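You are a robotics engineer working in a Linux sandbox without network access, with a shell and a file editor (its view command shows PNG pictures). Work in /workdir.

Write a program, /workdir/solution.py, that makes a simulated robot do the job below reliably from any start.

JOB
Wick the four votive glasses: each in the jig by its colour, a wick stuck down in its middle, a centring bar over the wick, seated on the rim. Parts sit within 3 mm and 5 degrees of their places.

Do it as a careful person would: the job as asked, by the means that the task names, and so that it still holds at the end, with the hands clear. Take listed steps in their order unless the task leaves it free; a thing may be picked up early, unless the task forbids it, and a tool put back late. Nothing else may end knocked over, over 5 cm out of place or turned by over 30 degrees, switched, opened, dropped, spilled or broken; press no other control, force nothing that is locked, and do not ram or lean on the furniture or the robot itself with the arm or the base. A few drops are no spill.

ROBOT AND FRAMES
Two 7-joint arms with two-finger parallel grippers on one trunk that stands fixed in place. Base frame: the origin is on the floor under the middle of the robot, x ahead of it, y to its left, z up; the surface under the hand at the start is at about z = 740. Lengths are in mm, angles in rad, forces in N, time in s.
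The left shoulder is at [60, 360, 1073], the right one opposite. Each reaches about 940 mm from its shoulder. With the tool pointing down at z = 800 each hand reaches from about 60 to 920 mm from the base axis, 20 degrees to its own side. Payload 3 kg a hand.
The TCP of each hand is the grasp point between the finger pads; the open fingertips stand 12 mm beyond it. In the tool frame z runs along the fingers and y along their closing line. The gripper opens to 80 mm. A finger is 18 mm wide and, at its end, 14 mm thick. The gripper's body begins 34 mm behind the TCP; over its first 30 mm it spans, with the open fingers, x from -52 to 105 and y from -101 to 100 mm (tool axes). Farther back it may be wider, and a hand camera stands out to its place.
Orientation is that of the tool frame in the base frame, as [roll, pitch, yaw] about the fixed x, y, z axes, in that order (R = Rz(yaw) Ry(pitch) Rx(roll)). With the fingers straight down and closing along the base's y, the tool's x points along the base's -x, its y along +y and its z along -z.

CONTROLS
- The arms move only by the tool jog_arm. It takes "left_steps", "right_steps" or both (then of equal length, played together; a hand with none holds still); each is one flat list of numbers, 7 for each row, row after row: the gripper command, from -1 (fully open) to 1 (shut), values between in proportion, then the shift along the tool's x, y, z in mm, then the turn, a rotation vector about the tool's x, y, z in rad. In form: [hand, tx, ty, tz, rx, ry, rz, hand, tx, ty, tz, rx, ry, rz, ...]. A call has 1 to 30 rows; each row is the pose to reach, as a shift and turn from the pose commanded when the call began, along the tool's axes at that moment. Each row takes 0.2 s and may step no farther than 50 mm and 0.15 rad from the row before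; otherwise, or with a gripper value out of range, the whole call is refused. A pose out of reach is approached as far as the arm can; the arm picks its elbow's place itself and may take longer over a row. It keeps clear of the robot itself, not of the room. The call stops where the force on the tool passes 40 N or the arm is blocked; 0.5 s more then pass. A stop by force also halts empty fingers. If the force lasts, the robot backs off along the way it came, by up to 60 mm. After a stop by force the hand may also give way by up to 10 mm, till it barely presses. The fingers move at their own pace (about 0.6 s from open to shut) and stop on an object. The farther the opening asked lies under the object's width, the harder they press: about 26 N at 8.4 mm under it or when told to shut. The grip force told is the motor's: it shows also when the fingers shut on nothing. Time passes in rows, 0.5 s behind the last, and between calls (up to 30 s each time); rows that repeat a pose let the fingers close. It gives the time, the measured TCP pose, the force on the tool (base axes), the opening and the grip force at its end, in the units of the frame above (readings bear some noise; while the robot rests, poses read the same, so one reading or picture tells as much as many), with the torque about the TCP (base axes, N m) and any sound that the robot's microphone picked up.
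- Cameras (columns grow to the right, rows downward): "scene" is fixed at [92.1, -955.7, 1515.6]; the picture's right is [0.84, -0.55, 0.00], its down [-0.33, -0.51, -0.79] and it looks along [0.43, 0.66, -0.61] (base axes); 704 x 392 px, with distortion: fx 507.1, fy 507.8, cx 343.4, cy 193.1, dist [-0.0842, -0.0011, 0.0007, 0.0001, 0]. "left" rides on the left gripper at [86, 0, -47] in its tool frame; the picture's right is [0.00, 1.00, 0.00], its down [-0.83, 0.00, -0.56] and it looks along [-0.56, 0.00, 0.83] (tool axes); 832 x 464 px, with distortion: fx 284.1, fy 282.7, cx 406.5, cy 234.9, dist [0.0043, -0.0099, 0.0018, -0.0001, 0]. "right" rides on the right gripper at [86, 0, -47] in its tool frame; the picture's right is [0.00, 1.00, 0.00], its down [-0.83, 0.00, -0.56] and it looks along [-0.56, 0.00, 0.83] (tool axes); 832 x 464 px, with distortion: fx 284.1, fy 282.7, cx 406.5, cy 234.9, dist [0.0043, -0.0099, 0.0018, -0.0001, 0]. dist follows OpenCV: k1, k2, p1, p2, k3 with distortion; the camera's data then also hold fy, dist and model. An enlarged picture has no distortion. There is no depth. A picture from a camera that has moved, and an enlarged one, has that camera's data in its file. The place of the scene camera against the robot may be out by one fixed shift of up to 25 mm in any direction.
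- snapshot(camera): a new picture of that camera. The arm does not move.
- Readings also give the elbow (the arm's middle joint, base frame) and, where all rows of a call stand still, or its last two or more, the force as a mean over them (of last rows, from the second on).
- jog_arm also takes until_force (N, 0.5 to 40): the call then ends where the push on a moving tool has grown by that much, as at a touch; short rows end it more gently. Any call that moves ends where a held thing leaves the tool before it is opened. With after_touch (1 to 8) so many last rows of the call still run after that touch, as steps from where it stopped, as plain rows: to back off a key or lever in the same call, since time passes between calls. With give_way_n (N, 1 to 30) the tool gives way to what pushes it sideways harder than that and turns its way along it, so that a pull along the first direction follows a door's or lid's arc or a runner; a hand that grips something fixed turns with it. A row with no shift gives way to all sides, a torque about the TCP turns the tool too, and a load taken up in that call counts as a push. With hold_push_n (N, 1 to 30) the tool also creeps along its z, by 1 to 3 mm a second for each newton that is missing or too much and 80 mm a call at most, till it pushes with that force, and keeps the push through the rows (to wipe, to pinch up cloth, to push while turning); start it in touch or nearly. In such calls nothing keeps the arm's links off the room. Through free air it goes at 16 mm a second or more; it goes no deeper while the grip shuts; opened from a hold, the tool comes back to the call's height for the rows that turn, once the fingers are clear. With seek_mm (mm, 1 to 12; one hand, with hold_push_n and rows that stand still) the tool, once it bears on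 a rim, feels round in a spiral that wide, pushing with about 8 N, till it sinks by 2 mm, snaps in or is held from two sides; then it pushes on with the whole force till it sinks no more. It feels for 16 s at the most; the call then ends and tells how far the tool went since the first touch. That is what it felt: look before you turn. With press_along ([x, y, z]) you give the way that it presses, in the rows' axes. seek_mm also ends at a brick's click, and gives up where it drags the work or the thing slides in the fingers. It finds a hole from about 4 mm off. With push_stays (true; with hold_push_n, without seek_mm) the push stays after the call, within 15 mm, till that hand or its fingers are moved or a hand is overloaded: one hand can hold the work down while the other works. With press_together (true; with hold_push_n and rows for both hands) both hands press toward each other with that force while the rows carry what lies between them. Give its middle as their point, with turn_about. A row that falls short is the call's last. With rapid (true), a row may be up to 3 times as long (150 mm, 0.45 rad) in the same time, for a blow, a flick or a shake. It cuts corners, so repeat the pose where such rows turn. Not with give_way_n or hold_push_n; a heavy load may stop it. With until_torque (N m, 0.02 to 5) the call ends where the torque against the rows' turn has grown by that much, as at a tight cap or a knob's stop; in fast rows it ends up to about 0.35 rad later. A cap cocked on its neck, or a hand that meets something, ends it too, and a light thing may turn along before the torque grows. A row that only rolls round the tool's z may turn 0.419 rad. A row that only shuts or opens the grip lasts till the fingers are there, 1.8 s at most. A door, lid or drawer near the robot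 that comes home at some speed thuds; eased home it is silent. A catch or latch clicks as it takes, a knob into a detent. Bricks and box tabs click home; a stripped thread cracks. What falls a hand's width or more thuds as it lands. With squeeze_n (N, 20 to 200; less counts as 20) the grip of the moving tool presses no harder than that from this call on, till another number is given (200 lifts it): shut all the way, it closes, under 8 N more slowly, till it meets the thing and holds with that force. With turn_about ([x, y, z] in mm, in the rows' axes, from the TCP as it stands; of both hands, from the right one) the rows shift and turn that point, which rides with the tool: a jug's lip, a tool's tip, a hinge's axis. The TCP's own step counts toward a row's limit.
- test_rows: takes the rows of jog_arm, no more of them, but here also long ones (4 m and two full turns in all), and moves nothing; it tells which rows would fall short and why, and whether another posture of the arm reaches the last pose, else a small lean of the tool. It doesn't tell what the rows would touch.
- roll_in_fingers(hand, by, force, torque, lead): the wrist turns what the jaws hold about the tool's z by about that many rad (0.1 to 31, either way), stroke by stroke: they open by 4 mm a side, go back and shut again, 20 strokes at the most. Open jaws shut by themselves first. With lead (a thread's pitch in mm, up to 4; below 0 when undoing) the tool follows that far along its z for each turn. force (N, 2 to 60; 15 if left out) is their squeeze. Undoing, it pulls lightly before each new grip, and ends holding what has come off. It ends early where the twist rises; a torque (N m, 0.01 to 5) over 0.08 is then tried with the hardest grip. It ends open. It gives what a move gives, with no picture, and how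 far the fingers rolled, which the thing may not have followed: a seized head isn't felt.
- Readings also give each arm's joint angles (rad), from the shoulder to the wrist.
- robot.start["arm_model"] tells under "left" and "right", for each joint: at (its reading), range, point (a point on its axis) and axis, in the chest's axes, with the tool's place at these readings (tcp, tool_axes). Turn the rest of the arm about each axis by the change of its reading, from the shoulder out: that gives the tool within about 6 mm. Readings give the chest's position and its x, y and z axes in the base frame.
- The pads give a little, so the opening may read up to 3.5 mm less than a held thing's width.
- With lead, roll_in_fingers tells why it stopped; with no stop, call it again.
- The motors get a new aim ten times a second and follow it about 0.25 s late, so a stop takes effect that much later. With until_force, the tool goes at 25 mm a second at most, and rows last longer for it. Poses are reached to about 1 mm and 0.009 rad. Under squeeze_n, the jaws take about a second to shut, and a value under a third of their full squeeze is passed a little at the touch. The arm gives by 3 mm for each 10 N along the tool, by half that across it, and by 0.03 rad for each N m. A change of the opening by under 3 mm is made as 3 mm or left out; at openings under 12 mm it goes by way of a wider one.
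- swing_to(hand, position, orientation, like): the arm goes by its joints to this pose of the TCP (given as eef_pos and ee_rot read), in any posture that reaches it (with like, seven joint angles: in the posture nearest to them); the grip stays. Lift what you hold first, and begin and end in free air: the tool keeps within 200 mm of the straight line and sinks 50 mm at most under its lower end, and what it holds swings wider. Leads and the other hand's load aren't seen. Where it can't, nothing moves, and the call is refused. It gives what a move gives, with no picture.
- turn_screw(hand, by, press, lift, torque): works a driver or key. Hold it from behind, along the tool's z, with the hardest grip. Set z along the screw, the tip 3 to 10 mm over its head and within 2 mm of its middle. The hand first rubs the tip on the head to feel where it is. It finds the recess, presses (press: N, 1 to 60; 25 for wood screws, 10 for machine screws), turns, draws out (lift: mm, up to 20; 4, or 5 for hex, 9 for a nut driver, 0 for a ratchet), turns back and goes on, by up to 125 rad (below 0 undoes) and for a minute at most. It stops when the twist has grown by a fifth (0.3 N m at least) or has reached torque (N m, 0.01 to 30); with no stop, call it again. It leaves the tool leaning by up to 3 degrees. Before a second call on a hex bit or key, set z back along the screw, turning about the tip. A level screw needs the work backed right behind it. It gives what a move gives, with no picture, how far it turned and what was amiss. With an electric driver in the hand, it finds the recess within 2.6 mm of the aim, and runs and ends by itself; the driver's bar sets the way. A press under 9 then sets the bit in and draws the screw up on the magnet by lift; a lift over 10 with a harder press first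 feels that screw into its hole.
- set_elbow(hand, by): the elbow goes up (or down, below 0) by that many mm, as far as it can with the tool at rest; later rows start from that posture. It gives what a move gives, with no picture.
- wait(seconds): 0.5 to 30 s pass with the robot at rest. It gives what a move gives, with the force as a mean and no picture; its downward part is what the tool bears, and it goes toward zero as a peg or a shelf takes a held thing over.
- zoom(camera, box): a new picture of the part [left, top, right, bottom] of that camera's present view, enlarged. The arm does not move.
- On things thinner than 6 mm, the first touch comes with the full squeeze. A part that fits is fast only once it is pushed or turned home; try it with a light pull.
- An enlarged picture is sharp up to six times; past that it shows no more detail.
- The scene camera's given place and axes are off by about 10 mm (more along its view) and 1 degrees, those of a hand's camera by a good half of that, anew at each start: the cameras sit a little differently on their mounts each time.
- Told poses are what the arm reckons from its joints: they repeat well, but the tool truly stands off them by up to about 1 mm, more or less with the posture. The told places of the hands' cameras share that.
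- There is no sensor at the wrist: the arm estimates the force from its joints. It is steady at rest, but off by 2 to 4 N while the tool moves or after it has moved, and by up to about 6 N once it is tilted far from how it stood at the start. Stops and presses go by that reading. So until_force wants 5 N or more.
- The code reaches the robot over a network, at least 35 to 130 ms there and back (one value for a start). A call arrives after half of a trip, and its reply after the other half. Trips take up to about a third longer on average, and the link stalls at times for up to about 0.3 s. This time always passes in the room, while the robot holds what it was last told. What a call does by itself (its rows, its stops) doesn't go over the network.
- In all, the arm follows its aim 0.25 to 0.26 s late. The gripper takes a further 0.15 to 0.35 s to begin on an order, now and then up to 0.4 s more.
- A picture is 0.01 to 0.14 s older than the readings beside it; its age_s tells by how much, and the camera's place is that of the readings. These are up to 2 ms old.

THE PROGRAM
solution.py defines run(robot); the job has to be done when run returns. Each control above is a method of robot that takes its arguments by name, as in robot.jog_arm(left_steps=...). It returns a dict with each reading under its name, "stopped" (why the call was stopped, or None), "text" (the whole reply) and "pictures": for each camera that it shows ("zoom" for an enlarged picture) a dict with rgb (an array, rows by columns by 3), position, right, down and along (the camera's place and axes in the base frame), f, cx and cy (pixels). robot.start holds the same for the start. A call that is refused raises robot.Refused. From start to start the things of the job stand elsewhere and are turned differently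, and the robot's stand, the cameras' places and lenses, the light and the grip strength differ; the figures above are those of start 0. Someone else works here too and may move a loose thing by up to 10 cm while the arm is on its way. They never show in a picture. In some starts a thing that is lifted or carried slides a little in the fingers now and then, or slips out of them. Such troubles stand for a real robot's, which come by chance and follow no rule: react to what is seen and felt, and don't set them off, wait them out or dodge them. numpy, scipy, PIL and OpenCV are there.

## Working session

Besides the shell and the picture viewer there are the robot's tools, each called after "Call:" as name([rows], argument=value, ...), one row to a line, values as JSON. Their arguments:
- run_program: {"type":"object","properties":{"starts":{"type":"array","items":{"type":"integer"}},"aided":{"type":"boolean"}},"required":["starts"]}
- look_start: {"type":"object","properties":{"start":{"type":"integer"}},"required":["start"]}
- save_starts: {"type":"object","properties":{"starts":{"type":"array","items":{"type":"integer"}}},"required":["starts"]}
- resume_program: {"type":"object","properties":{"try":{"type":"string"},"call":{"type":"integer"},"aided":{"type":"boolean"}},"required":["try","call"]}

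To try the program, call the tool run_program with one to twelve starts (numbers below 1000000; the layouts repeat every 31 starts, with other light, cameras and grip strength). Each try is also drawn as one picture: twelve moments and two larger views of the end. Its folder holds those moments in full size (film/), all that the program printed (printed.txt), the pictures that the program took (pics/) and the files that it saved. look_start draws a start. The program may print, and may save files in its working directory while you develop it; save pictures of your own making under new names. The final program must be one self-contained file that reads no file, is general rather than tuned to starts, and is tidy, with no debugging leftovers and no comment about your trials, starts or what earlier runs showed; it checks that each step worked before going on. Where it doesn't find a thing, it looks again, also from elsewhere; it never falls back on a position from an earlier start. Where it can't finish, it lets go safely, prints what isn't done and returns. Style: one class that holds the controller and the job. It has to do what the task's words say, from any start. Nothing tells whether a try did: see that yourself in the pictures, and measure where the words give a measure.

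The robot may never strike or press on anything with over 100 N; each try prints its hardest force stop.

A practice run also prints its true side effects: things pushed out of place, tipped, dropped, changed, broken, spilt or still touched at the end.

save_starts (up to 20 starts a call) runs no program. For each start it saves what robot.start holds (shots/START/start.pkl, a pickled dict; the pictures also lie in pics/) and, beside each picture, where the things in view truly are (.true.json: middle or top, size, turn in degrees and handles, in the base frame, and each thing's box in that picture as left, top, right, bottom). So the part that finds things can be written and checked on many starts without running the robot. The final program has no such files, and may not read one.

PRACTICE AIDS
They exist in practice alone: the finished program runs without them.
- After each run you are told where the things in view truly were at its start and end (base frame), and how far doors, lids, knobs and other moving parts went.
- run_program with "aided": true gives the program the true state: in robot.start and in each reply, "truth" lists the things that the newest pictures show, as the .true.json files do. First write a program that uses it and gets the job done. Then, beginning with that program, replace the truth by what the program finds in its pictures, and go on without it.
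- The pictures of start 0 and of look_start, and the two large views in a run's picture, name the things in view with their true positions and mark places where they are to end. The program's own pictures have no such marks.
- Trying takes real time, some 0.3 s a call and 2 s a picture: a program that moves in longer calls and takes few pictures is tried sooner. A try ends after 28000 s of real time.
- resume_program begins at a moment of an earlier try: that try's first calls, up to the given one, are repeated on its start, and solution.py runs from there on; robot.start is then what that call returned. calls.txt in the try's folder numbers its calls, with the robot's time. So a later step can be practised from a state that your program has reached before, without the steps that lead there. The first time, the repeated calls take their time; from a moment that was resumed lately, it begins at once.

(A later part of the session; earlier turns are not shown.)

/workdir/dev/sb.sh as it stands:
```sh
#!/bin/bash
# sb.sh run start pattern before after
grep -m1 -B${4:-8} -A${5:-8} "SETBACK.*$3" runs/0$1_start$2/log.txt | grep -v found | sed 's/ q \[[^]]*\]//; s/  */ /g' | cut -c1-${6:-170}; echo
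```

Call:
run_program(starts=[500,501,502,503,504,505,506,507,508,509,510,511])

```text
start 500: the program ran to its end; ended at 351 s after 224 calls; force stops 0; side effects: none; picture: runs/031_start500/film.png
truly, at the start (base frame, mm): green votive glass middle [705.0, 182.0, 771.0], turned 27.0 degrees; votive wick middle [754.0, -333.0, 790.0], turned -98.0 degrees; centring bar middle [511.0, -403.0, 748.0], turned 114.0 degrees; pink votive glass middle [545.0, 61.0, 771.0], turned -148.0 degrees; votive wick middle [808.0, -340.0, 790.0], turned -98.0 degrees; centring bar middle [603.0, -446.0, 748.0], turned -83.0 degrees; blue votive glass middle [457.0, 200.0, 771.0], turned 112.0 degrees; votive wick middle [861.0, -348.0, 790.0], turned -98.0 degrees; centring bar middle [645.0, -410.0, 748.0], turned -86.0 degrees; yellow votive glass middle [826.0, -7.0, 771.0], turned -165.0 degrees; votive wick middle [914.0, -355.0, 790.0], turned -98.0 degrees; centring bar middle [792.0, -459.0, 748.0], turned -108.0 degrees
truly, at the end (base frame, mm): green votive glass middle [670.0, -26.0, 779.0], turned 7.0 degrees; votive wick middle [672.0, -26.0, 800.0], turned -67.0 degrees; centring bar middle [670.0, -26.0, 814.0], turned -180.0 degrees; pink votive glass middle [671.0, -111.0, 779.0], turned -158.0 degrees; votive wick middle [671.0, -111.0, 800.0], turned -77.0 degrees; centring bar middle [671.0, -279.0, 814.0], turned 180.0 degrees; blue votive glass middle [671.0, -195.0, 779.0], turned 62.0 degrees; votive wick middle [671.0, -196.0, 800.0], turned -87.0 degrees; centring bar middle [670.0, -195.0, 814.0], turned 180.0 degrees; yellow votive glass middle [671.0, -279.0, 779.0], turned -105.0 degrees; votive wick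 middle [671.0, -280.0, 800.0], turned -69.0 degrees; centring bar middle [671.0, -111.0, 814.0], turned -180.0 degrees; release board middle [832.0, -344.0, 742.0], turned -98.0 degrees; leaflet middle [972.0, -16.0, 873.0], turned -90.0 degrees
All four glasses are wicked.

start 501: the program ran to its end; ended at 368 s after 235 calls; force stops 0; side effects: none; picture: runs/031_start501/film.png
truly, at the start (base frame, mm): green votive glass middle [866.0, 156.0, 771.0], turned 119.0 degrees; votive wick middle [563.0, -418.0, 790.0], turned -83.0 degrees; centring bar middle [534.0, -477.0, 748.0], turned 94.0 degrees; pink votive glass middle [571.0, 137.0, 771.0], turned 102.0 degrees; votive wick middle [616.0, -411.0, 790.0], turned -83.0 degrees; centring bar middle [578.0, -571.0, 748.0], turned -61.0 degrees; blue votive glass middle [455.0, 189.0, 771.0], turned -90.0 degrees; votive wick middle [670.0, -404.0, 790.0], turned -83.0 degrees; centring bar middle [745.0, -463.0, 748.0], turned 21.0 degrees; yellow votive glass middle [687.0, 136.0, 771.0], turned -131.0 degrees; votive wick middle [723.0, -398.0, 790.0], turned -83.0 degrees; centring bar middle [824.0, -548.0, 748.0], turned 56.0 degrees; leaflet middle [864.0, -129.0, 873.0], turned -86.0 degrees; release board middle [642.0, -408.0, 742.0], turned -83.0 degrees
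truly, at the end (base frame, mm): green votive glass middle [621.0, -27.0, 779.0], turned 109.0 degrees; votive wick middle [622.0, -26.0, 800.0], turned -43.0 degrees; centring bar middle [621.0, -111.0, 814.0], turned -180.0 degrees; pink votive glass middle [621.0, -111.0, 779.0], turned 82.0 degrees; votive wick middle [621.0, -111.0, 800.0], turned -54.0 degrees; centring bar middle [621.0, -26.0, 814.0], turned 0.0 degrees; blue votive glass middle [621.0, -195.0, 779.0], turned -140.0 degrees; votive wick middle [622.0, -196.0, 800.0], turned -63.0 degrees; centring bar middle [621.0, -279.0, 814.0], turned 0.0 degrees; yellow votive glass middle [621.0, -279.0, 779.0], turned 178.0 degrees; votive wick middle [621.0, -280.0, 800.0], turned -63.0 degrees; centring bar middle [622.0, -195.0, 814.0], turned 0.0 degrees; leaflet middle [864.0, -129.0, 873.0], turned -86.0 degrees; release board middle [641.0, -408.0, 742.0], turned -83.0 degrees
All four glasses are wicked.

start 502: the program ran to its end; ended at 377 s after 227 calls; force stops 0; side effects: none; picture: runs/031_start502/film.png
truly, at the start (base frame, mm): green votive glass middle [675.0, 212.0, 771.0], turned 166.0 degrees; votive wick middle [472.0, -434.0, 790.0], turned -122.0 degrees; centring bar middle [479.0, -721.0, 748.0], turned -158.0 degrees; pink votive glass middle [579.0, 72.0, 771.0], turned 21.0 degrees; votive wick middle [518.0, -463.0, 790.0], turned -122.0 degrees; centring bar middle [612.0, -688.0, 748.0], turned -114.0 degrees; blue votive glass middle [539.0, 173.0, 771.0], turned 49.0 degrees; votive wick middle [564.0, -491.0, 790.0], turned -122.0 degrees; centring bar middle [682.0, -627.0, 748.0], turned 99.0 degrees; yellow votive glass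 middle [605.0, -16.0, 771.0], turned -179.0 degrees; votive wick middle [610.0, -520.0, 790.0], turned -122.0 degrees; centring bar middle [869.0, -598.0, 748.0], turned -111.0 degrees; release board middle [540.0, -477.0, 742.0], turned -122.0 degrees; leaflet middle [857.0, -187.0, 873.0], turned -81.0 degrees
truly, at the end (base frame, mm): green votive glass middle [621.0, -127.0, 779.0], turned 136.0 degrees; votive wick middle [621.0, -127.0, 800.0], turned -91.0 degrees; centring bar middle [622.0, -127.0, 814.0], turned 180.0 degrees; pink votive glass middle [621.0, -211.0, 779.0], turned -8.0 degrees; votive wick middle [621.0, -212.0, 800.0], turned -101.0 degrees; centring bar middle [621.0, -296.0, 814.0], turned 180.0 degrees; blue votive glass middle [621.0, -295.0, 779.0], turned -1.0 degrees; votive wick middle [620.0, -296.0, 800.0], turned -98.0 degrees; centring bar middle [621.0, -380.0, 814.0], turned 180.0 degrees; yellow votive glass middle [621.0, -379.0, 779.0], turned 151.0 degrees; votive wick middle [621.0, -380.0, 800.0], turned -98.0 degrees; centring bar middle [620.0, -211.0, 814.0], turned 0.0 degrees; release board middle [540.0, -477.0, 742.0], turned -122.0 degrees; leaflet middle [857.0, -187.0, 873.0], turned -81.0 degrees
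All four glasses are wicked.

start 503: the program ran to its end; ended at 377 s after 231 calls; force stops 0; side effects: none; picture: runs/031_start503/film.png
truly, at the start (base frame, mm): green votive glass middle [708.0, 162.0, 771.0], turned -22.0 degrees; votive wick middle [630.0, -436.0, 790.0], turned -89.0 degrees; centring bar middle [634.0, -709.0, 748.0], turned -176.0 degrees; pink votive glass middle [530.0, 69.0, 771.0], turned -86.0 degrees; votive wick middle [684.0, -435.0, 790.0], turned -89.0 degrees; centring bar middle [584.0, -533.0, 748.0], turned -121.0 degrees; blue votive glass middle [546.0, 240.0, 771.0], turned 177.0 degrees; votive wick middle [738.0, -434.0, 790.0], turned -89.0 degrees; centring bar middle [627.0, -631.0, 748.0], turned -128.0 degrees; yellow votive glass middle [710.0, 36.0, 771.0], turned 72.0 degrees; votive wick middle [792.0, -433.0, 790.0], turned -89.0 degrees; centring bar middle [898.0, -571.0, 748.0], turned 164.0 degrees; leaflet middle [885.0, -110.0, 873.0], turned -85.0 degrees; release board middle [710.0, -434.0, 742.0], turned -89.0 degrees
truly, at the end (base frame, mm): green votive glass middle [621.0, -77.0, 779.0], turned -53.0 degrees; votive wick middle [621.0, -77.0, 800.0], turned -61.0 degrees; centring bar middle [621.0, -160.0, 814.0], turned 180.0 degrees; pink votive glass middle [621.0, -161.0, 779.0], turned -96.0 degrees; votive wick middle [620.0, -160.0, 800.0], turned -61.0 degrees; centring bar middle [621.0, -245.0, 814.0], turned 180.0 degrees; blue votive glass middle [621.0, -245.0, 779.0], turned 117.0 degrees; votive wick middle [622.0, -244.0, 800.0], turned -72.0 degrees; centring bar middle [620.0, -329.0, 814.0], turned -180.0 degrees; yellow votive glass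 middle [620.0, -329.0, 779.0], turned 51.0 degrees; votive wick middle [620.0, -330.0, 800.0], turned -81.0 degrees; centring bar middle [620.0, -77.0, 814.0], turned 0.0 degrees; release board middle [709.0, -434.0, 742.0], turned -89.0 degrees; leaflet middle [885.0, -110.0, 873.0], turned -85.0 degrees
All four glasses are wicked.

start 504: the program ran to its end; ended at 411 s after 247 calls; force stops 0; side effects: none; picture: runs/031_start504/film.png
truly, at the start (base frame, mm): green votive glass middle [734.0, 219.0, 771.0], turned 39.0 degrees; votive wick middle [616.0, -488.0, 790.0], turned -65.0 degrees; centring bar middle [590.0, -671.0, 748.0], turned 115.0 degrees; pink votive glass middle [552.0, -81.0, 771.0], turned -144.0 degrees; votive wick middle [665.0, -466.0, 790.0], turned -65.0 degrees; centring bar middle [699.0, -618.0, 748.0], turned -67.0 degrees; blue votive glass middle [611.0, 211.0, 771.0], turned 54.0 degrees; votive wick middle [714.0, -443.0, 790.0], turned -65.0 degrees; centring bar middle [767.0, -613.0, 748.0], turned -59.0 degrees; yellow votive glass middle [808.0, 32.0, 771.0], turned 5.0 degrees; votive wick middle [763.0, -420.0, 790.0], turned -65.0 degrees; centring bar middle [858.0, -507.0, 748.0], turned -102.0 degrees; release board middle [688.0, -455.0, 742.0], turned -65.0 degrees; leaflet middle [1001.0, -141.0, 873.0], turned -99.0 degrees
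truly, at the end (base frame, mm): green votive glass middle [721.0, -77.0, 779.0], turned 9.0 degrees; votive wick middle [720.0, -77.0, 800.0], turned -32.0 degrees; centring bar middle [720.0, -77.0, 814.0], turned -180.0 degrees; pink votive glass middle [721.0, -161.0, 779.0], turned -163.0 degrees; votive wick middle [721.0, -161.0, 800.0], turned -42.0 degrees; centring bar middle [721.0, -161.0, 814.0], turned 0.0 degrees; blue votive glass middle [720.0, -245.0, 779.0], turned 14.0 degrees; votive wick middle [719.0, -246.0, 800.0], turned -42.0 degrees; centring bar middle [720.0, -245.0, 814.0], turned 0.0 degrees; yellow votive glass middle [721.0, -329.0, 779.0], turned 5.0 degrees; votive wick middle [721.0, -329.0, 800.0], turned -52.0 degrees; centring bar middle [720.0, -329.0, 814.0], turned -180.0 degrees; release board middle [688.0, -455.0, 742.0], turned -65.0 degrees; leaflet middle [1001.0, -141.0, 873.0], turned -99.0 degrees
All four glasses are wicked.

start 505: the program ran to its end; ended at 388 s after 241 calls; force stops 0; side effects: none; picture: runs/031_start505/film.png
truly, at the start (base frame, mm): green votive glass middle [791.0, 180.0, 771.0], turned 42.0 degrees; votive wick middle [683.0, -428.0, 790.0], turned -84.0 degrees; centring bar middle [585.0, -496.0, 748.0], turned -8.0 degrees; pink votive glass middle [524.0, 149.0, 771.0], turned -156.0 degrees; votive wick middle [737.0, -423.0, 790.0], turned -84.0 degrees; centring bar middle [609.0, -572.0, 748.0], turned -172.0 degrees; blue votive glass middle [688.0, 240.0, 771.0], turned -63.0 degrees; votive wick middle [790.0, -418.0, 790.0], turned -84.0 degrees; centring bar middle [706.0, -518.0, 748.0], turned -100.0 degrees; yellow votive glass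 middle [659.0, 128.0, 771.0], turned -29.0 degrees; votive wick middle [844.0, -413.0, 790.0], turned -84.0 degrees; centring bar middle [886.0, -509.0, 748.0], turned -174.0 degrees; leaflet middle [994.0, -120.0, 873.0], turned -93.0 degrees; release board middle [762.0, -421.0, 742.0], turned -84.0 degrees
truly, at the end (base frame, mm): green votive glass middle [671.0, -27.0, 779.0], turned 22.0 degrees; votive wick middle [672.0, -27.0, 800.0], turned -46.0 degrees; centring bar middle [671.0, -110.0, 814.0], turned 0.0 degrees; pink votive glass middle [671.0, -111.0, 779.0], turned -176.0 degrees; votive wick middle [671.0, -112.0, 800.0], turned -56.0 degrees; centring bar middle [670.0, -195.0, 814.0], turned -180.0 degrees; blue votive glass middle [671.0, -195.0, 779.0], turned -113.0 degrees; votive wick middle [671.0, -195.0, 800.0], turned -65.0 degrees; centring bar middle [671.0, -279.0, 814.0], turned -180.0 degrees; yellow votive glass middle [671.0, -279.0, 779.0], turned -69.0 degrees; votive wick middle [671.0, -279.0, 800.0], turned -65.0 degrees; centring bar middle [671.0, -27.0, 814.0], turned 0.0 degrees; release board middle [762.0, -421.0, 742.0], turned -84.0 degrees; leaflet middle [994.0, -120.0, 873.0], turned -93.0 degrees
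All four glasses are wicked.

start 506: the program ran to its end; ended at 345 s after 219 calls; force stops 0; side effects: none; picture: runs/031_start506/film.png
truly, at the start (base frame, mm): green votive glass middle [686.0, 162.0, 771.0], turned 96.0 degrees; votive wick middle [635.0, -412.0, 790.0], turned -76.0 degrees; centring bar middle [470.0, -509.0, 748.0], turned -53.0 degrees; pink votive glass middle [470.0, 113.0, 771.0], turned -157.0 degrees; votive wick middle [687.0, -399.0, 790.0], turned -76.0 degrees; centring bar middle [535.0, -383.0, 748.0], turned -68.0 degrees; blue votive glass middle [491.0, 229.0, 771.0], turned -89.0 degrees; votive wick middle [740.0, -386.0, 790.0], turned -76.0 degrees; centring bar middle [752.0, -558.0, 748.0], turned -105.0 degrees; yellow votive glass middle [723.0, -32.0, 771.0], turned -103.0 degrees; votive wick middle [792.0, -373.0, 790.0], turned -76.0 degrees; centring bar middle [824.0, -520.0, 748.0], turned -5.0 degrees; release board middle [713.0, -392.0, 742.0], turned -76.0 degrees; leaflet middle [958.0, -260.0, 873.0], turned -91.0 degrees
truly, at the end (base frame, mm): green votive glass middle [621.0, -27.0, 779.0], turned 86.0 degrees; votive wick middle [621.0, -27.0, 800.0], turned -35.0 degrees; centring bar middle [621.0, -111.0, 814.0], turned 0.0 degrees; pink votive glass middle [621.0, -111.0, 779.0], turned -168.0 degrees; votive wick middle [621.0, -112.0, 800.0], turned -45.0 degrees; centring bar middle [620.0, -195.0, 814.0], turned 0.0 degrees; blue votive glass middle [621.0, -195.0, 779.0], turned -139.0 degrees; votive wick middle [621.0, -196.0, 800.0], turned -67.0 degrees; centring bar middle [621.0, -280.0, 814.0], turned -180.0 degrees; yellow votive glass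 middle [621.0, -279.0, 779.0], turned -113.0 degrees; votive wick middle [621.0, -279.0, 800.0], turned -67.0 degrees; centring bar middle [620.0, -27.0, 814.0], turned 0.0 degrees; release board middle [712.0, -392.0, 742.0], turned -76.0 degrees; leaflet middle [958.0, -260.0, 873.0], turned -91.0 degrees
All four glasses are wicked.

start 507: the program ran to its end; ended at 390 s after 249 calls; force stops 0; side effects: none; picture: runs/031_start507/film.png
truly, at the start (base frame, mm): green votive glass middle [674.0, 237.0, 771.0], turned 72.0 degrees; votive wick middle [668.0, -440.0, 790.0], turned -93.0 degrees; centring bar middle [521.0, -486.0, 748.0], turned -73.0 degrees; pink votive glass middle [451.0, 4.0, 771.0], turned 90.0 degrees; votive wick middle [722.0, -443.0, 790.0], turned -93.0 degrees; centring bar middle [647.0, -572.0, 748.0], turned -60.0 degrees; blue votive glass middle [516.0, 251.0, 771.0], turned 46.0 degrees; votive wick middle [776.0, -446.0, 790.0], turned -93.0 degrees; centring bar middle [580.0, -592.0, 748.0], turned -95.0 degrees; yellow votive glass middle [635.0, 151.0, 771.0], turned 108.0 degrees; votive wick middle [830.0, -449.0, 790.0], turned -93.0 degrees; centring bar middle [717.0, -575.0, 748.0], turned 92.0 degrees; leaflet middle [861.0, -124.0, 873.0], turned -89.0 degrees; release board middle [748.0, -445.0, 742.0], turned -93.0 degrees
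truly, at the end (base frame, mm): green votive glass middle [621.0, -27.0, 779.0], turned 52.0 degrees; votive wick middle [621.0, -26.0, 800.0], turned -58.0 degrees; centring bar middle [621.0, -112.0, 814.0], turned 0.0 degrees; pink votive glass middle [620.0, -111.0, 779.0], turned 89.0 degrees; votive wick middle [620.0, -111.0, 800.0], turned -67.0 degrees; centring bar middle [620.0, -27.0, 814.0], turned 0.0 degrees; blue votive glass middle [621.0, -195.0, 779.0], turned -14.0 degrees; votive wick middle [622.0, -195.0, 800.0], turned -77.0 degrees; centring bar middle [620.0, -195.0, 814.0], turned 0.0 degrees; yellow votive glass middle [620.0, -279.0, 779.0], turned 49.0 degrees; votive wick middle [621.0, -279.0, 800.0], turned -90.0 degrees; centring bar middle [621.0, -279.0, 814.0], turned 180.0 degrees; leaflet middle [861.0, -124.0, 873.0], turned -89.0 degrees; release board middle [748.0, -444.0, 742.0], turned -94.0 degrees
Trying again: a glass is no longer where it was seen.
All four glasses are wicked.

start 508: the program ran to its end; ended at 285 s after 164 calls; force stops 0; side effects: none; picture: runs/031_start508/film.png
truly, at the start (base frame, mm): green votive glass middle [631.0, 218.0, 771.0], turned -119.0 degrees; votive wick middle [586.0, -340.0, 790.0], turned -101.0 degrees; centring bar middle [611.0, -553.0, 748.0], turned -77.0 degrees; pink votive glass middle [444.0, 213.0, 771.0], turned -38.0 degrees; votive wick middle [639.0, -350.0, 790.0], turned -101.0 degrees; centring bar middle [674.0, -486.0, 748.0], turned 47.0 degrees; blue votive glass middle [789.0, 311.0, 771.0], turned 165.0 degrees; votive wick middle [692.0, -360.0, 790.0], turned -101.0 degrees; centring bar middle [746.0, -517.0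, 748.0], turned -116.0 degrees; yellow votive glass middle [805.0, 105.0, 771.0], turned 65.0 degrees; votive wick middle [745.0, -370.0, 790.0], turned -101.0 degrees; centring bar middle [898.0, -533.0, 748.0], turned -167.0 degrees; release board middle [665.0, -355.0, 742.0], turned -101.0 degrees
truly, at the end (base frame, mm): green votive glass middle [670.0, 23.0, 779.0], turned -139.0 degrees; votive wick middle [586.0, -340.0, 790.0], turned -101.0 degrees; centring bar middle [611.0, -553.0, 748.0], turned -77.0 degrees; pink votive glass middle [671.0, -62.0, 779.0], turned -48.0 degrees; votive wick middle [639.0, -350.0, 790.0], turned -101.0 degrees; centring bar middle [674.0, -486.0, 748.0], turned 47.0 degrees; blue votive glass middle [670.0, -145.0, 779.0], turned 115.0 degrees; votive wick middle [692.0, -360.0, 790.0], turned -101.0 degrees; centring bar middle [746.0, -517.0, 748.0], turned -116.0 degrees; yellow votive glass middle [772.0, 16.0, 767.0], turned 24.0 degrees; votive wick middle [745.0, -370.0, 790.0], turned -101.0 degrees; centring bar middle [898.0, -533.0, 748.0], turned -167.0 degrees; leaflet middle [956.0, -193.0, 873.0], turned -89.0 degrees; release board middle [665.0, -355.0, 742.0], turned -101.0 degrees
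Trying again: a glass slipped out of the fingers.
Trying again: no glass was found within reach.
Trying again: no glass was found within reach.
Trying again: no glass was found within reach.
Giving up: no glass was found within reach.
Not done: yellow glass in the jig, yellow wick stuck down, yellow bar on the rim, blue wick stuck down, blue bar on the rim, pink wick stuck down, pink bar on the rim, green wick stuck down, green bar on the rim.

start 509: the program ran to its end; ended at 375 s after 237 calls; force stops 0; side effects: none; picture: runs/031_start509/film.png
truly, at the start (base frame, mm): green votive glass middle [763.0, 92.0, 771.0], turned -121.0 degrees; votive wick middle [535.0, -445.0, 790.0], turned -97.0 degrees; centring bar middle [524.0, -680.0, 748.0], turned 31.0 degrees; pink votive glass middle [503.0, 2.0, 771.0], turned 105.0 degrees; votive wick middle [589.0, -452.0, 790.0], turned -97.0 degrees; centring bar middle [603.0, -577.0, 748.0], turned -119.0 degrees; blue votive glass middle [665.0, 103.0, 771.0], turned -144.0 degrees; votive wick middle [642.0, -459.0, 790.0], turned -97.0 degrees; centring bar middle [787.0, -505.0, 748.0], turned -122.0 degrees; yellow votive glass middle [727.0, -14.0, 771.0], turned -113.0 degrees; votive wick middle [696.0, -465.0, 790.0], turned -97.0 degrees; centring bar middle [725.0, -664.0, 748.0], turned 12.0 degrees; leaflet middle [932.0, -189.0, 873.0], turned -82.0 degrees; release board middle [614.0, -455.0, 742.0], turned -97.0 degrees
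truly, at the end (base frame, mm): green votive glass middle [620.0, -76.0, 779.0], turned -141.0 degrees; votive wick middle [620.0, -76.0, 800.0], turned -68.0 degrees; centring bar middle [621.0, -76.0, 814.0], turned 0.0 degrees; pink votive glass middle [621.0, -161.0, 779.0], turned 85.0 degrees; votive wick middle [622.0, -161.0, 800.0], turned -69.0 degrees; centring bar middle [621.0, -245.0, 814.0], turned 180.0 degrees; blue votive glass middle [621.0, -245.0, 779.0], turned 169.0 degrees; votive wick middle [621.0, -245.0, 800.0], turned -79.0 degrees; centring bar middle [621.0, -329.0, 814.0], turned 180.0 degrees; yellow votive glass middle [621.0, -329.0, 779.0], turned -143.0 degrees; votive wick middle [621.0, -330.0, 800.0], turned -89.0 degrees; centring bar middle [621.0, -161.0, 814.0], turned 0.0 degrees; release board middle [614.0, -455.0, 742.0], turned -97.0 degrees; leaflet middle [932.0, -189.0, 873.0], turned -82.0 degrees
Trying again: a glass is no longer where it was seen.
All four glasses are wicked.

start 510: the program ran to its end; ended at 350 s after 222 calls; force stops 0; side effects: none; picture: runs/031_start510/film.png
truly, at the start (base frame, mm): green votive glass middle [853.0, 109.0, 771.0], turned -113.0 degrees; votive wick middle [565.0, -423.0, 790.0], turned -108.0 degrees; centring bar middle [591.0, -587.0, 748.0], turned -167.0 degrees; pink votive glass middle [585.0, 54.0, 771.0], turned 86.0 degrees; votive wick middle [616.0, -439.0, 790.0], turned -108.0 degrees; centring bar middle [690.0, -625.0, 748.0], turned -75.0 degrees; blue votive glass middle [670.0, 166.0, 771.0], turned -63.0 degrees; votive wick middle [668.0, -456.0, 790.0], turned -108.0 degrees; centring bar middle [841.0,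 -457.0, 748.0], turned -74.0 degrees; yellow votive glass middle [746.0, 19.0, 771.0], turned -180.0 degrees; votive wick middle [719.0, -472.0, 790.0], turned -108.0 degrees; centring bar middle [846.0, -613.0, 748.0], turned -97.0 degrees; leaflet middle [903.0, -177.0, 873.0], turned -86.0 degrees; release board middle [641.0, -447.0, 742.0], turned -108.0 degrees
truly, at the end (base frame, mm): green votive glass middle [670.0, -77.0, 779.0], turned -123.0 degrees; votive wick middle [670.0, -77.0, 800.0], turned -77.0 degrees; centring bar middle [670.0, -77.0, 814.0], turned 180.0 degrees; pink votive glass middle [671.0, -161.0, 779.0], turned 66.0 degrees; votive wick middle [671.0, -161.0, 800.0], turned -77.0 degrees; centring bar middle [671.0, -161.0, 814.0], turned 0.0 degrees; blue votive glass middle [671.0, -245.0, 779.0], turned -103.0 degrees; votive wick middle [671.0, -245.0, 800.0], turned -87.0 degrees; centring bar middle [671.0, -245.0, 814.0], turned 0.0 degrees; yellow votive glass middle [671.0, -330.0, 779.0], turned 160.0 degrees; votive wick middle [670.0, -330.0, 800.0], turned -97.0 degrees; centring bar middle [670.0, -330.0, 814.0], turned 180.0 degrees; release board middle [641.0, -447.0, 742.0], turned -108.0 degrees; leaflet middle [903.0, -177.0, 873.0], turned -86.0 degrees
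All four glasses are wicked.

start 511: the program ran to its end; ended at 415 s after 255 calls; force stops 0; side effects: none; picture: runs/031_start511/film.png
truly, at the start (base frame, mm): green votive glass middle [652.0, 52.0, 771.0], turned 89.0 degrees; votive wick middle [619.0, -496.0, 790.0], turned -95.0 degrees; centring bar middle [489.0, -574.0, 748.0], turned -135.0 degrees; pink votive glass middle [481.0, -13.0, 771.0], turned -174.0 degrees; votive wick middle [673.0, -501.0, 790.0], turned -95.0 degrees; centring bar middle [646.0, -611.0, 748.0], turned -64.0 degrees; blue votive glass middle [539.0, 125.0, 771.0], turned 112.0 degrees; votive wick middle [727.0, -507.0, 790.0], turned -95.0 degrees; centring bar middle [765.0, -666.0, 748.0], turned -109.0 degrees; yellow votive glass middle [720.0, -155.0, 771.0], turned 87.0 degrees; votive wick middle [780.0, -512.0, 790.0], turned -95.0 degrees; centring bar middle [894.0, -575.0, 748.0], turned -91.0 degrees; leaflet middle [890.0, -222.0, 873.0], turned -94.0 degrees; release board middle [699.0, -504.0, 742.0], turned -95.0 degrees
truly, at the end (base frame, mm): green votive glass middle [621.0, -127.0, 779.0], turned 79.0 degrees; votive wick middle [621.0, -127.0, 800.0], turned -56.0 degrees; centring bar middle [621.0, -128.0, 814.0], turned -180.0 degrees; pink votive glass middle [620.0, -211.0, 779.0], turned 156.0 degrees; votive wick middle [621.0, -212.0, 800.0], turned -78.0 degrees; centring bar middle [621.0, -296.0, 814.0], turned 0.0 degrees; blue votive glass middle [621.0, -295.0, 779.0], turned 62.0 degrees; votive wick middle [621.0, -296.0, 800.0], turned -88.0 degrees; centring bar middle [621.0, -380.0, 814.0], turned -180.0 degrees; yellow votive glass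 middle [621.0, -379.0, 779.0], turned 65.0 degrees; votive wick middle [620.0, -379.0, 800.0], turned -88.0 degrees; centring bar middle [621.0, -211.0, 814.0], turned 0.0 degrees; release board middle [699.0, -504.0, 742.0], turned -95.0 degrees; leaflet middle [890.0, -222.0, 873.0], turned -94.0 degrees
Trying again: a glass is no longer where it was seen.
Trying again: a glass slipped out of the fingers.
All four glasses are wicked.
```

```bash
cd /workdir; for s in 500 501 502 503 504 505 506 507 508 509 510 511; do tail -1 runs/031_start$s/log.txt; done; dev/sb.sh 31 508 "slipped" 12 60 190
```

```text
[224 351.4s r9803] END 12 real 9803 cpu 27
[235 368.2s r7757] END 12 real 7757 cpu 26
[227 377.3s r10600] END 12 real 10600 cpu 28
[231 377.1s r10540] END 12 real 10539 cpu 28
[247 410.7s r11171] END 12 real 11171 cpu 28
[241 387.6s r10502] END 12 real 10502 cpu 28
[219 344.4s r9086] END 12 real 9086 cpu 26
[249 390.3s r10707] END 12 real 10707 cpu 37
[164 285.1s r427] END 3 real 427 cpu 59
[237 375.3s r10822] END 12 real 10822 cpu 38
[222 349.5s r9909] END 12 real 9909 cpu 26
[255 415.3s r11077] END 12 real 11077 cpu 50
[99 153.2s r237] > seat_glass [yellow]
[99 153.2s r237] > pick left yellowglass[803.94 104.23 740. ]
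[100 155.5s r239] jog right 7 [540.8, -308.1, 947.5] F [0.0, 1.8, -0.5] w 66.2 0.1
[101 157.4s r240] jog right 7 [389.7, -499.9, 1060.8] F [0.5, 0.9, -1.7] w 66.2 0.0
[102 159.6s r242] jog left 8 [661.2, 195.3, 911.9] F [-1.7, 1.4, 0.6] w 71.5 0.1
[103 161.6s r244] jog left 7 [803.8, 104.0, 836.0] F [1.4, 1.2, 0.5] w 71.5 0.0
[104 161.6s r246] fit sight glass x [1.1 0.6] p [805.04 104.83 740. ] tilt 0.0 yaw 0.0 sup 0.91 
[105 164.3s r248] jog left 4 {'until_force': 10} [804.8, 104.5, 788.3] F [-2.1, -0.9, -0.2] w 71.5 0.1
[106 166.0s r250] jog left 1 [804.9, 104.5, 788.4] F [-0.3, 2.4, -0.9] w 53.2 22.3
[106 166.0s r250] picked [804.91 104.58 788.27 -0.7 -0. -0. ] held [ 0.01 0. 48.4 ] w 53.2
[106 166.0s r250] > set_aside left
[107 168.2s r253] jog left 7 [690.3, 67.7, 887.3] F [-2.4, 0.2, -1.6] w 0.0 16.3 MSG stopped in row 7 (left hand): the held thing left the tool; the commanded pose is now the measured one
[107 168.2s r253] SETBACK set_aside a glass slipped out of the fingers
[107 168.2s r253] > recover a glass slipped out of the fingers
[107 168.2s r253] > search [690.3 67.7 887.3]
[108 169.9s r254] jog left 6 [674.7, 75.5, 933.0] F [0.1, -2.4, -0.3] w 79.8 0.1
[109 171.7s r255] jog left 6 [672.1, 76.4, 939.9] F [-1.7, 0.2, -1.5] w 79.8 0.0
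[111 173.9s r259] jog left 8 [672.1, 75.7, 940.1] F [-1.5, 0.9, -1.5] w 79.8 0.0
[112 175.9s r260] jog left 7 [672.4, 75.7, 939.5] F [-2.0, 1.4, -2.1] w 79.8 0.0
[114 178.3s r263] jog left 8 [671.5, 75.9, 940.3] F [-0.9, 2.1, -1.2] w 79.8 0.0
[115 180.2s r264] jog left 7 [671.8, 76.1, 939.9] F [-3.0, -0.8, -1.8] w 79.8 0.1
[116 180.2s r280] STRAY yellow [110, 113, 116] (array([771.17, 13.93, 768.01]), 'tilt 89') true [] cpu 11.1
[116 180.2s r280] > find_mouth left yellowglass[784.22 -14.19 767.72]
[117 193.6s r289] jog left 8 [709.3, 76.5, 882.9] F [-1.7, 0.4, -2.5] w 79.8 0.0
[118 195.5s r291] jog left 7 [742.1, 77.7, 872.0] F [-0.8, 2.0, -0.9] w 79.8 0.1
[119 197.5s r293] jog left 7 [741.4, 77.5, 834.2] F [-1.1, 2.4, -0.6] w 79.8 0.0
[121 197.5s r297] fit find_mouth rim x [ 2.63 -4.49 -5.59 0.01 0.01] p [786.66 -18.76 762.48] tilt 90.1 yaw -79.1 sup 0.43 
[121 197.5s r297] > survey
[121 197.5s r297] > seat_glass [yellow]
[122 198.9s r298] jog left 3 [741.6, 77.6, 873.4] F [-0.9, 1.0, -1.8] w 79.8 0.0
[122 198.9s r298] > search [758.12 42.05 768.3 ]
[123 201.3s r300] jog left 9 [733.9, 53.0, 940.0] F [0.6, -0.6, -2.5] w 79.8 0.2
[125 203.6s r304] jog left 8 [734.1, 53.0, 940.5] F [-2.5, -1.1, -0.8] w 79.8 0.2
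[126 205.5s r305] jog left 7 [733.3, 53.4, 940.3] F [-1.0, -1.1, -1.2] w 79.8 0.0
[128 207.9s r310] jog left 8 [733.3, 53.7, 939.2] F [-0.8, 2.3, -1.8] w 79.8 0.0
[129 209.8s r312] jog left 7 [733.5, 53.0, 940.1] F [0.0, 1.3, -1.5] w 79.8 0.1
[130 209.8s r327] STRAY yellow [124, 127, 130] (array([771.16, 13.66, 767.63]), 'tilt 90') true [] cpu 11.0
[130 209.8s r327] > find_mouth left yellowglass[784.06 -14.52 767.48]
[131 222.9s r336] jog left 7 [738.0, 64.3, 890.1] F [0.6, 1.2, -0.4] w 79.8 0.1
[132 224.9s r339] jog left 7 [741.1, 75.3, 839.6] F [-1.0, 0.0, -0.5] w 79.8 0.2
[133 226.7s r340] jog left 6 [741.8, 78.4, 833.4] F [-0.3, 1.0, -1.1] w 79.8 0.0
[135 226.7s r344] fit find_mouth rim x [ 2.7 -4.12 -4.83 0. 0.01] p [786.71 -18.67 762.88] tilt 90.1 yaw -70.9 sup 0.45 
[135 226.7s r344] > survey
[135 226.7s r344] > seat_glass [yellow]
[136 228.1s r345] jog left 3 [741.9, 77.5, 872.9] F [-3.4, 1.2, -1.1] w 79.8 0.0
[136 228.1s r345] > search [758.26 41.85 767.78]
[137 230.5s r347] jog left 9 [734.0, 53.4, 939.9] F [-0.1, 1.3, -0.5] w 79.8 0.1
[139 232.7s r351] jog left 8 [733.5, 53.2, 939.8] F [-3.5, 1.9, 0.3] w 79.8 0.0
[140 234.7s r353] jog left 7 [733.5, 53.2, 940.1] F [-0.1, 0.2, 0.6] w 79.8 0.0
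[142 237.0s r356] jog left 8 [733.6, 52.9, 940.2] F [-1.5, 2.4, -0.5] w 79.8 0.0
[143 238.9s r358] jog left 7 [733.4, 52.9, 940.4] F [-1.5, 2.6, -2.5] w 79.8 0.1
[144 238.9s r373] STRAY yellow [138, 141, 144] (array([771.48, 13.48, 767.21]), 'tilt 90') true [] cpu 10.9
[144 238.9s r373] > find_mouth left yellowglass[784.42 -14.68 767.03]
[145 252.0s r381] jog left 7 [737.9, 63.9, 890.2] F [-1.2, -0.3, 0.3] w 79.8 0.0
[146 254.0s r383] jog left 7 [741.7, 76.1, 839.0] F [-0.2, 1.5, -0.9] w 79.8 0.0
[147 255.7s r384] jog left 6 [742.2, 76.8, 833.0] F [-2.0, -0.9, -0.6] w 79.8 0.1
[149 255.7s r387] fit find_mouth rim x [ 2.42 -3.94 -4.45 0. 0.01] p [786.75 -18.67 762.83] tilt 90.1 yaw -72.6 sup 0.45 
[149 255.7s r387] > survey
[149 255.7s r387] > seat_glass [yellow]
[150 257.1s r388] jog left 3 [742.0, 76.9, 872.6] F [-2.0, 1.6, -0.3] w 79.8 0.1
[150 257.1s r388] > search [758.54 41.65 767.39]
[151 259.5s r389] jog left 9 [733.5, 53.4, 940.1] F [0.0, 1.0, -0.8] w 79.8 0.0
[153 261.7s r392] jog left 8 [733.4, 52.7, 940.4] F [-0.6, 0.3, -1.9] w 79.8 0.1
[154 263.7s r394] jog left 7 [734.1, 53.2, 940.3] F [-0.6, -0.5, -1.6] w 79.8 0.0
```

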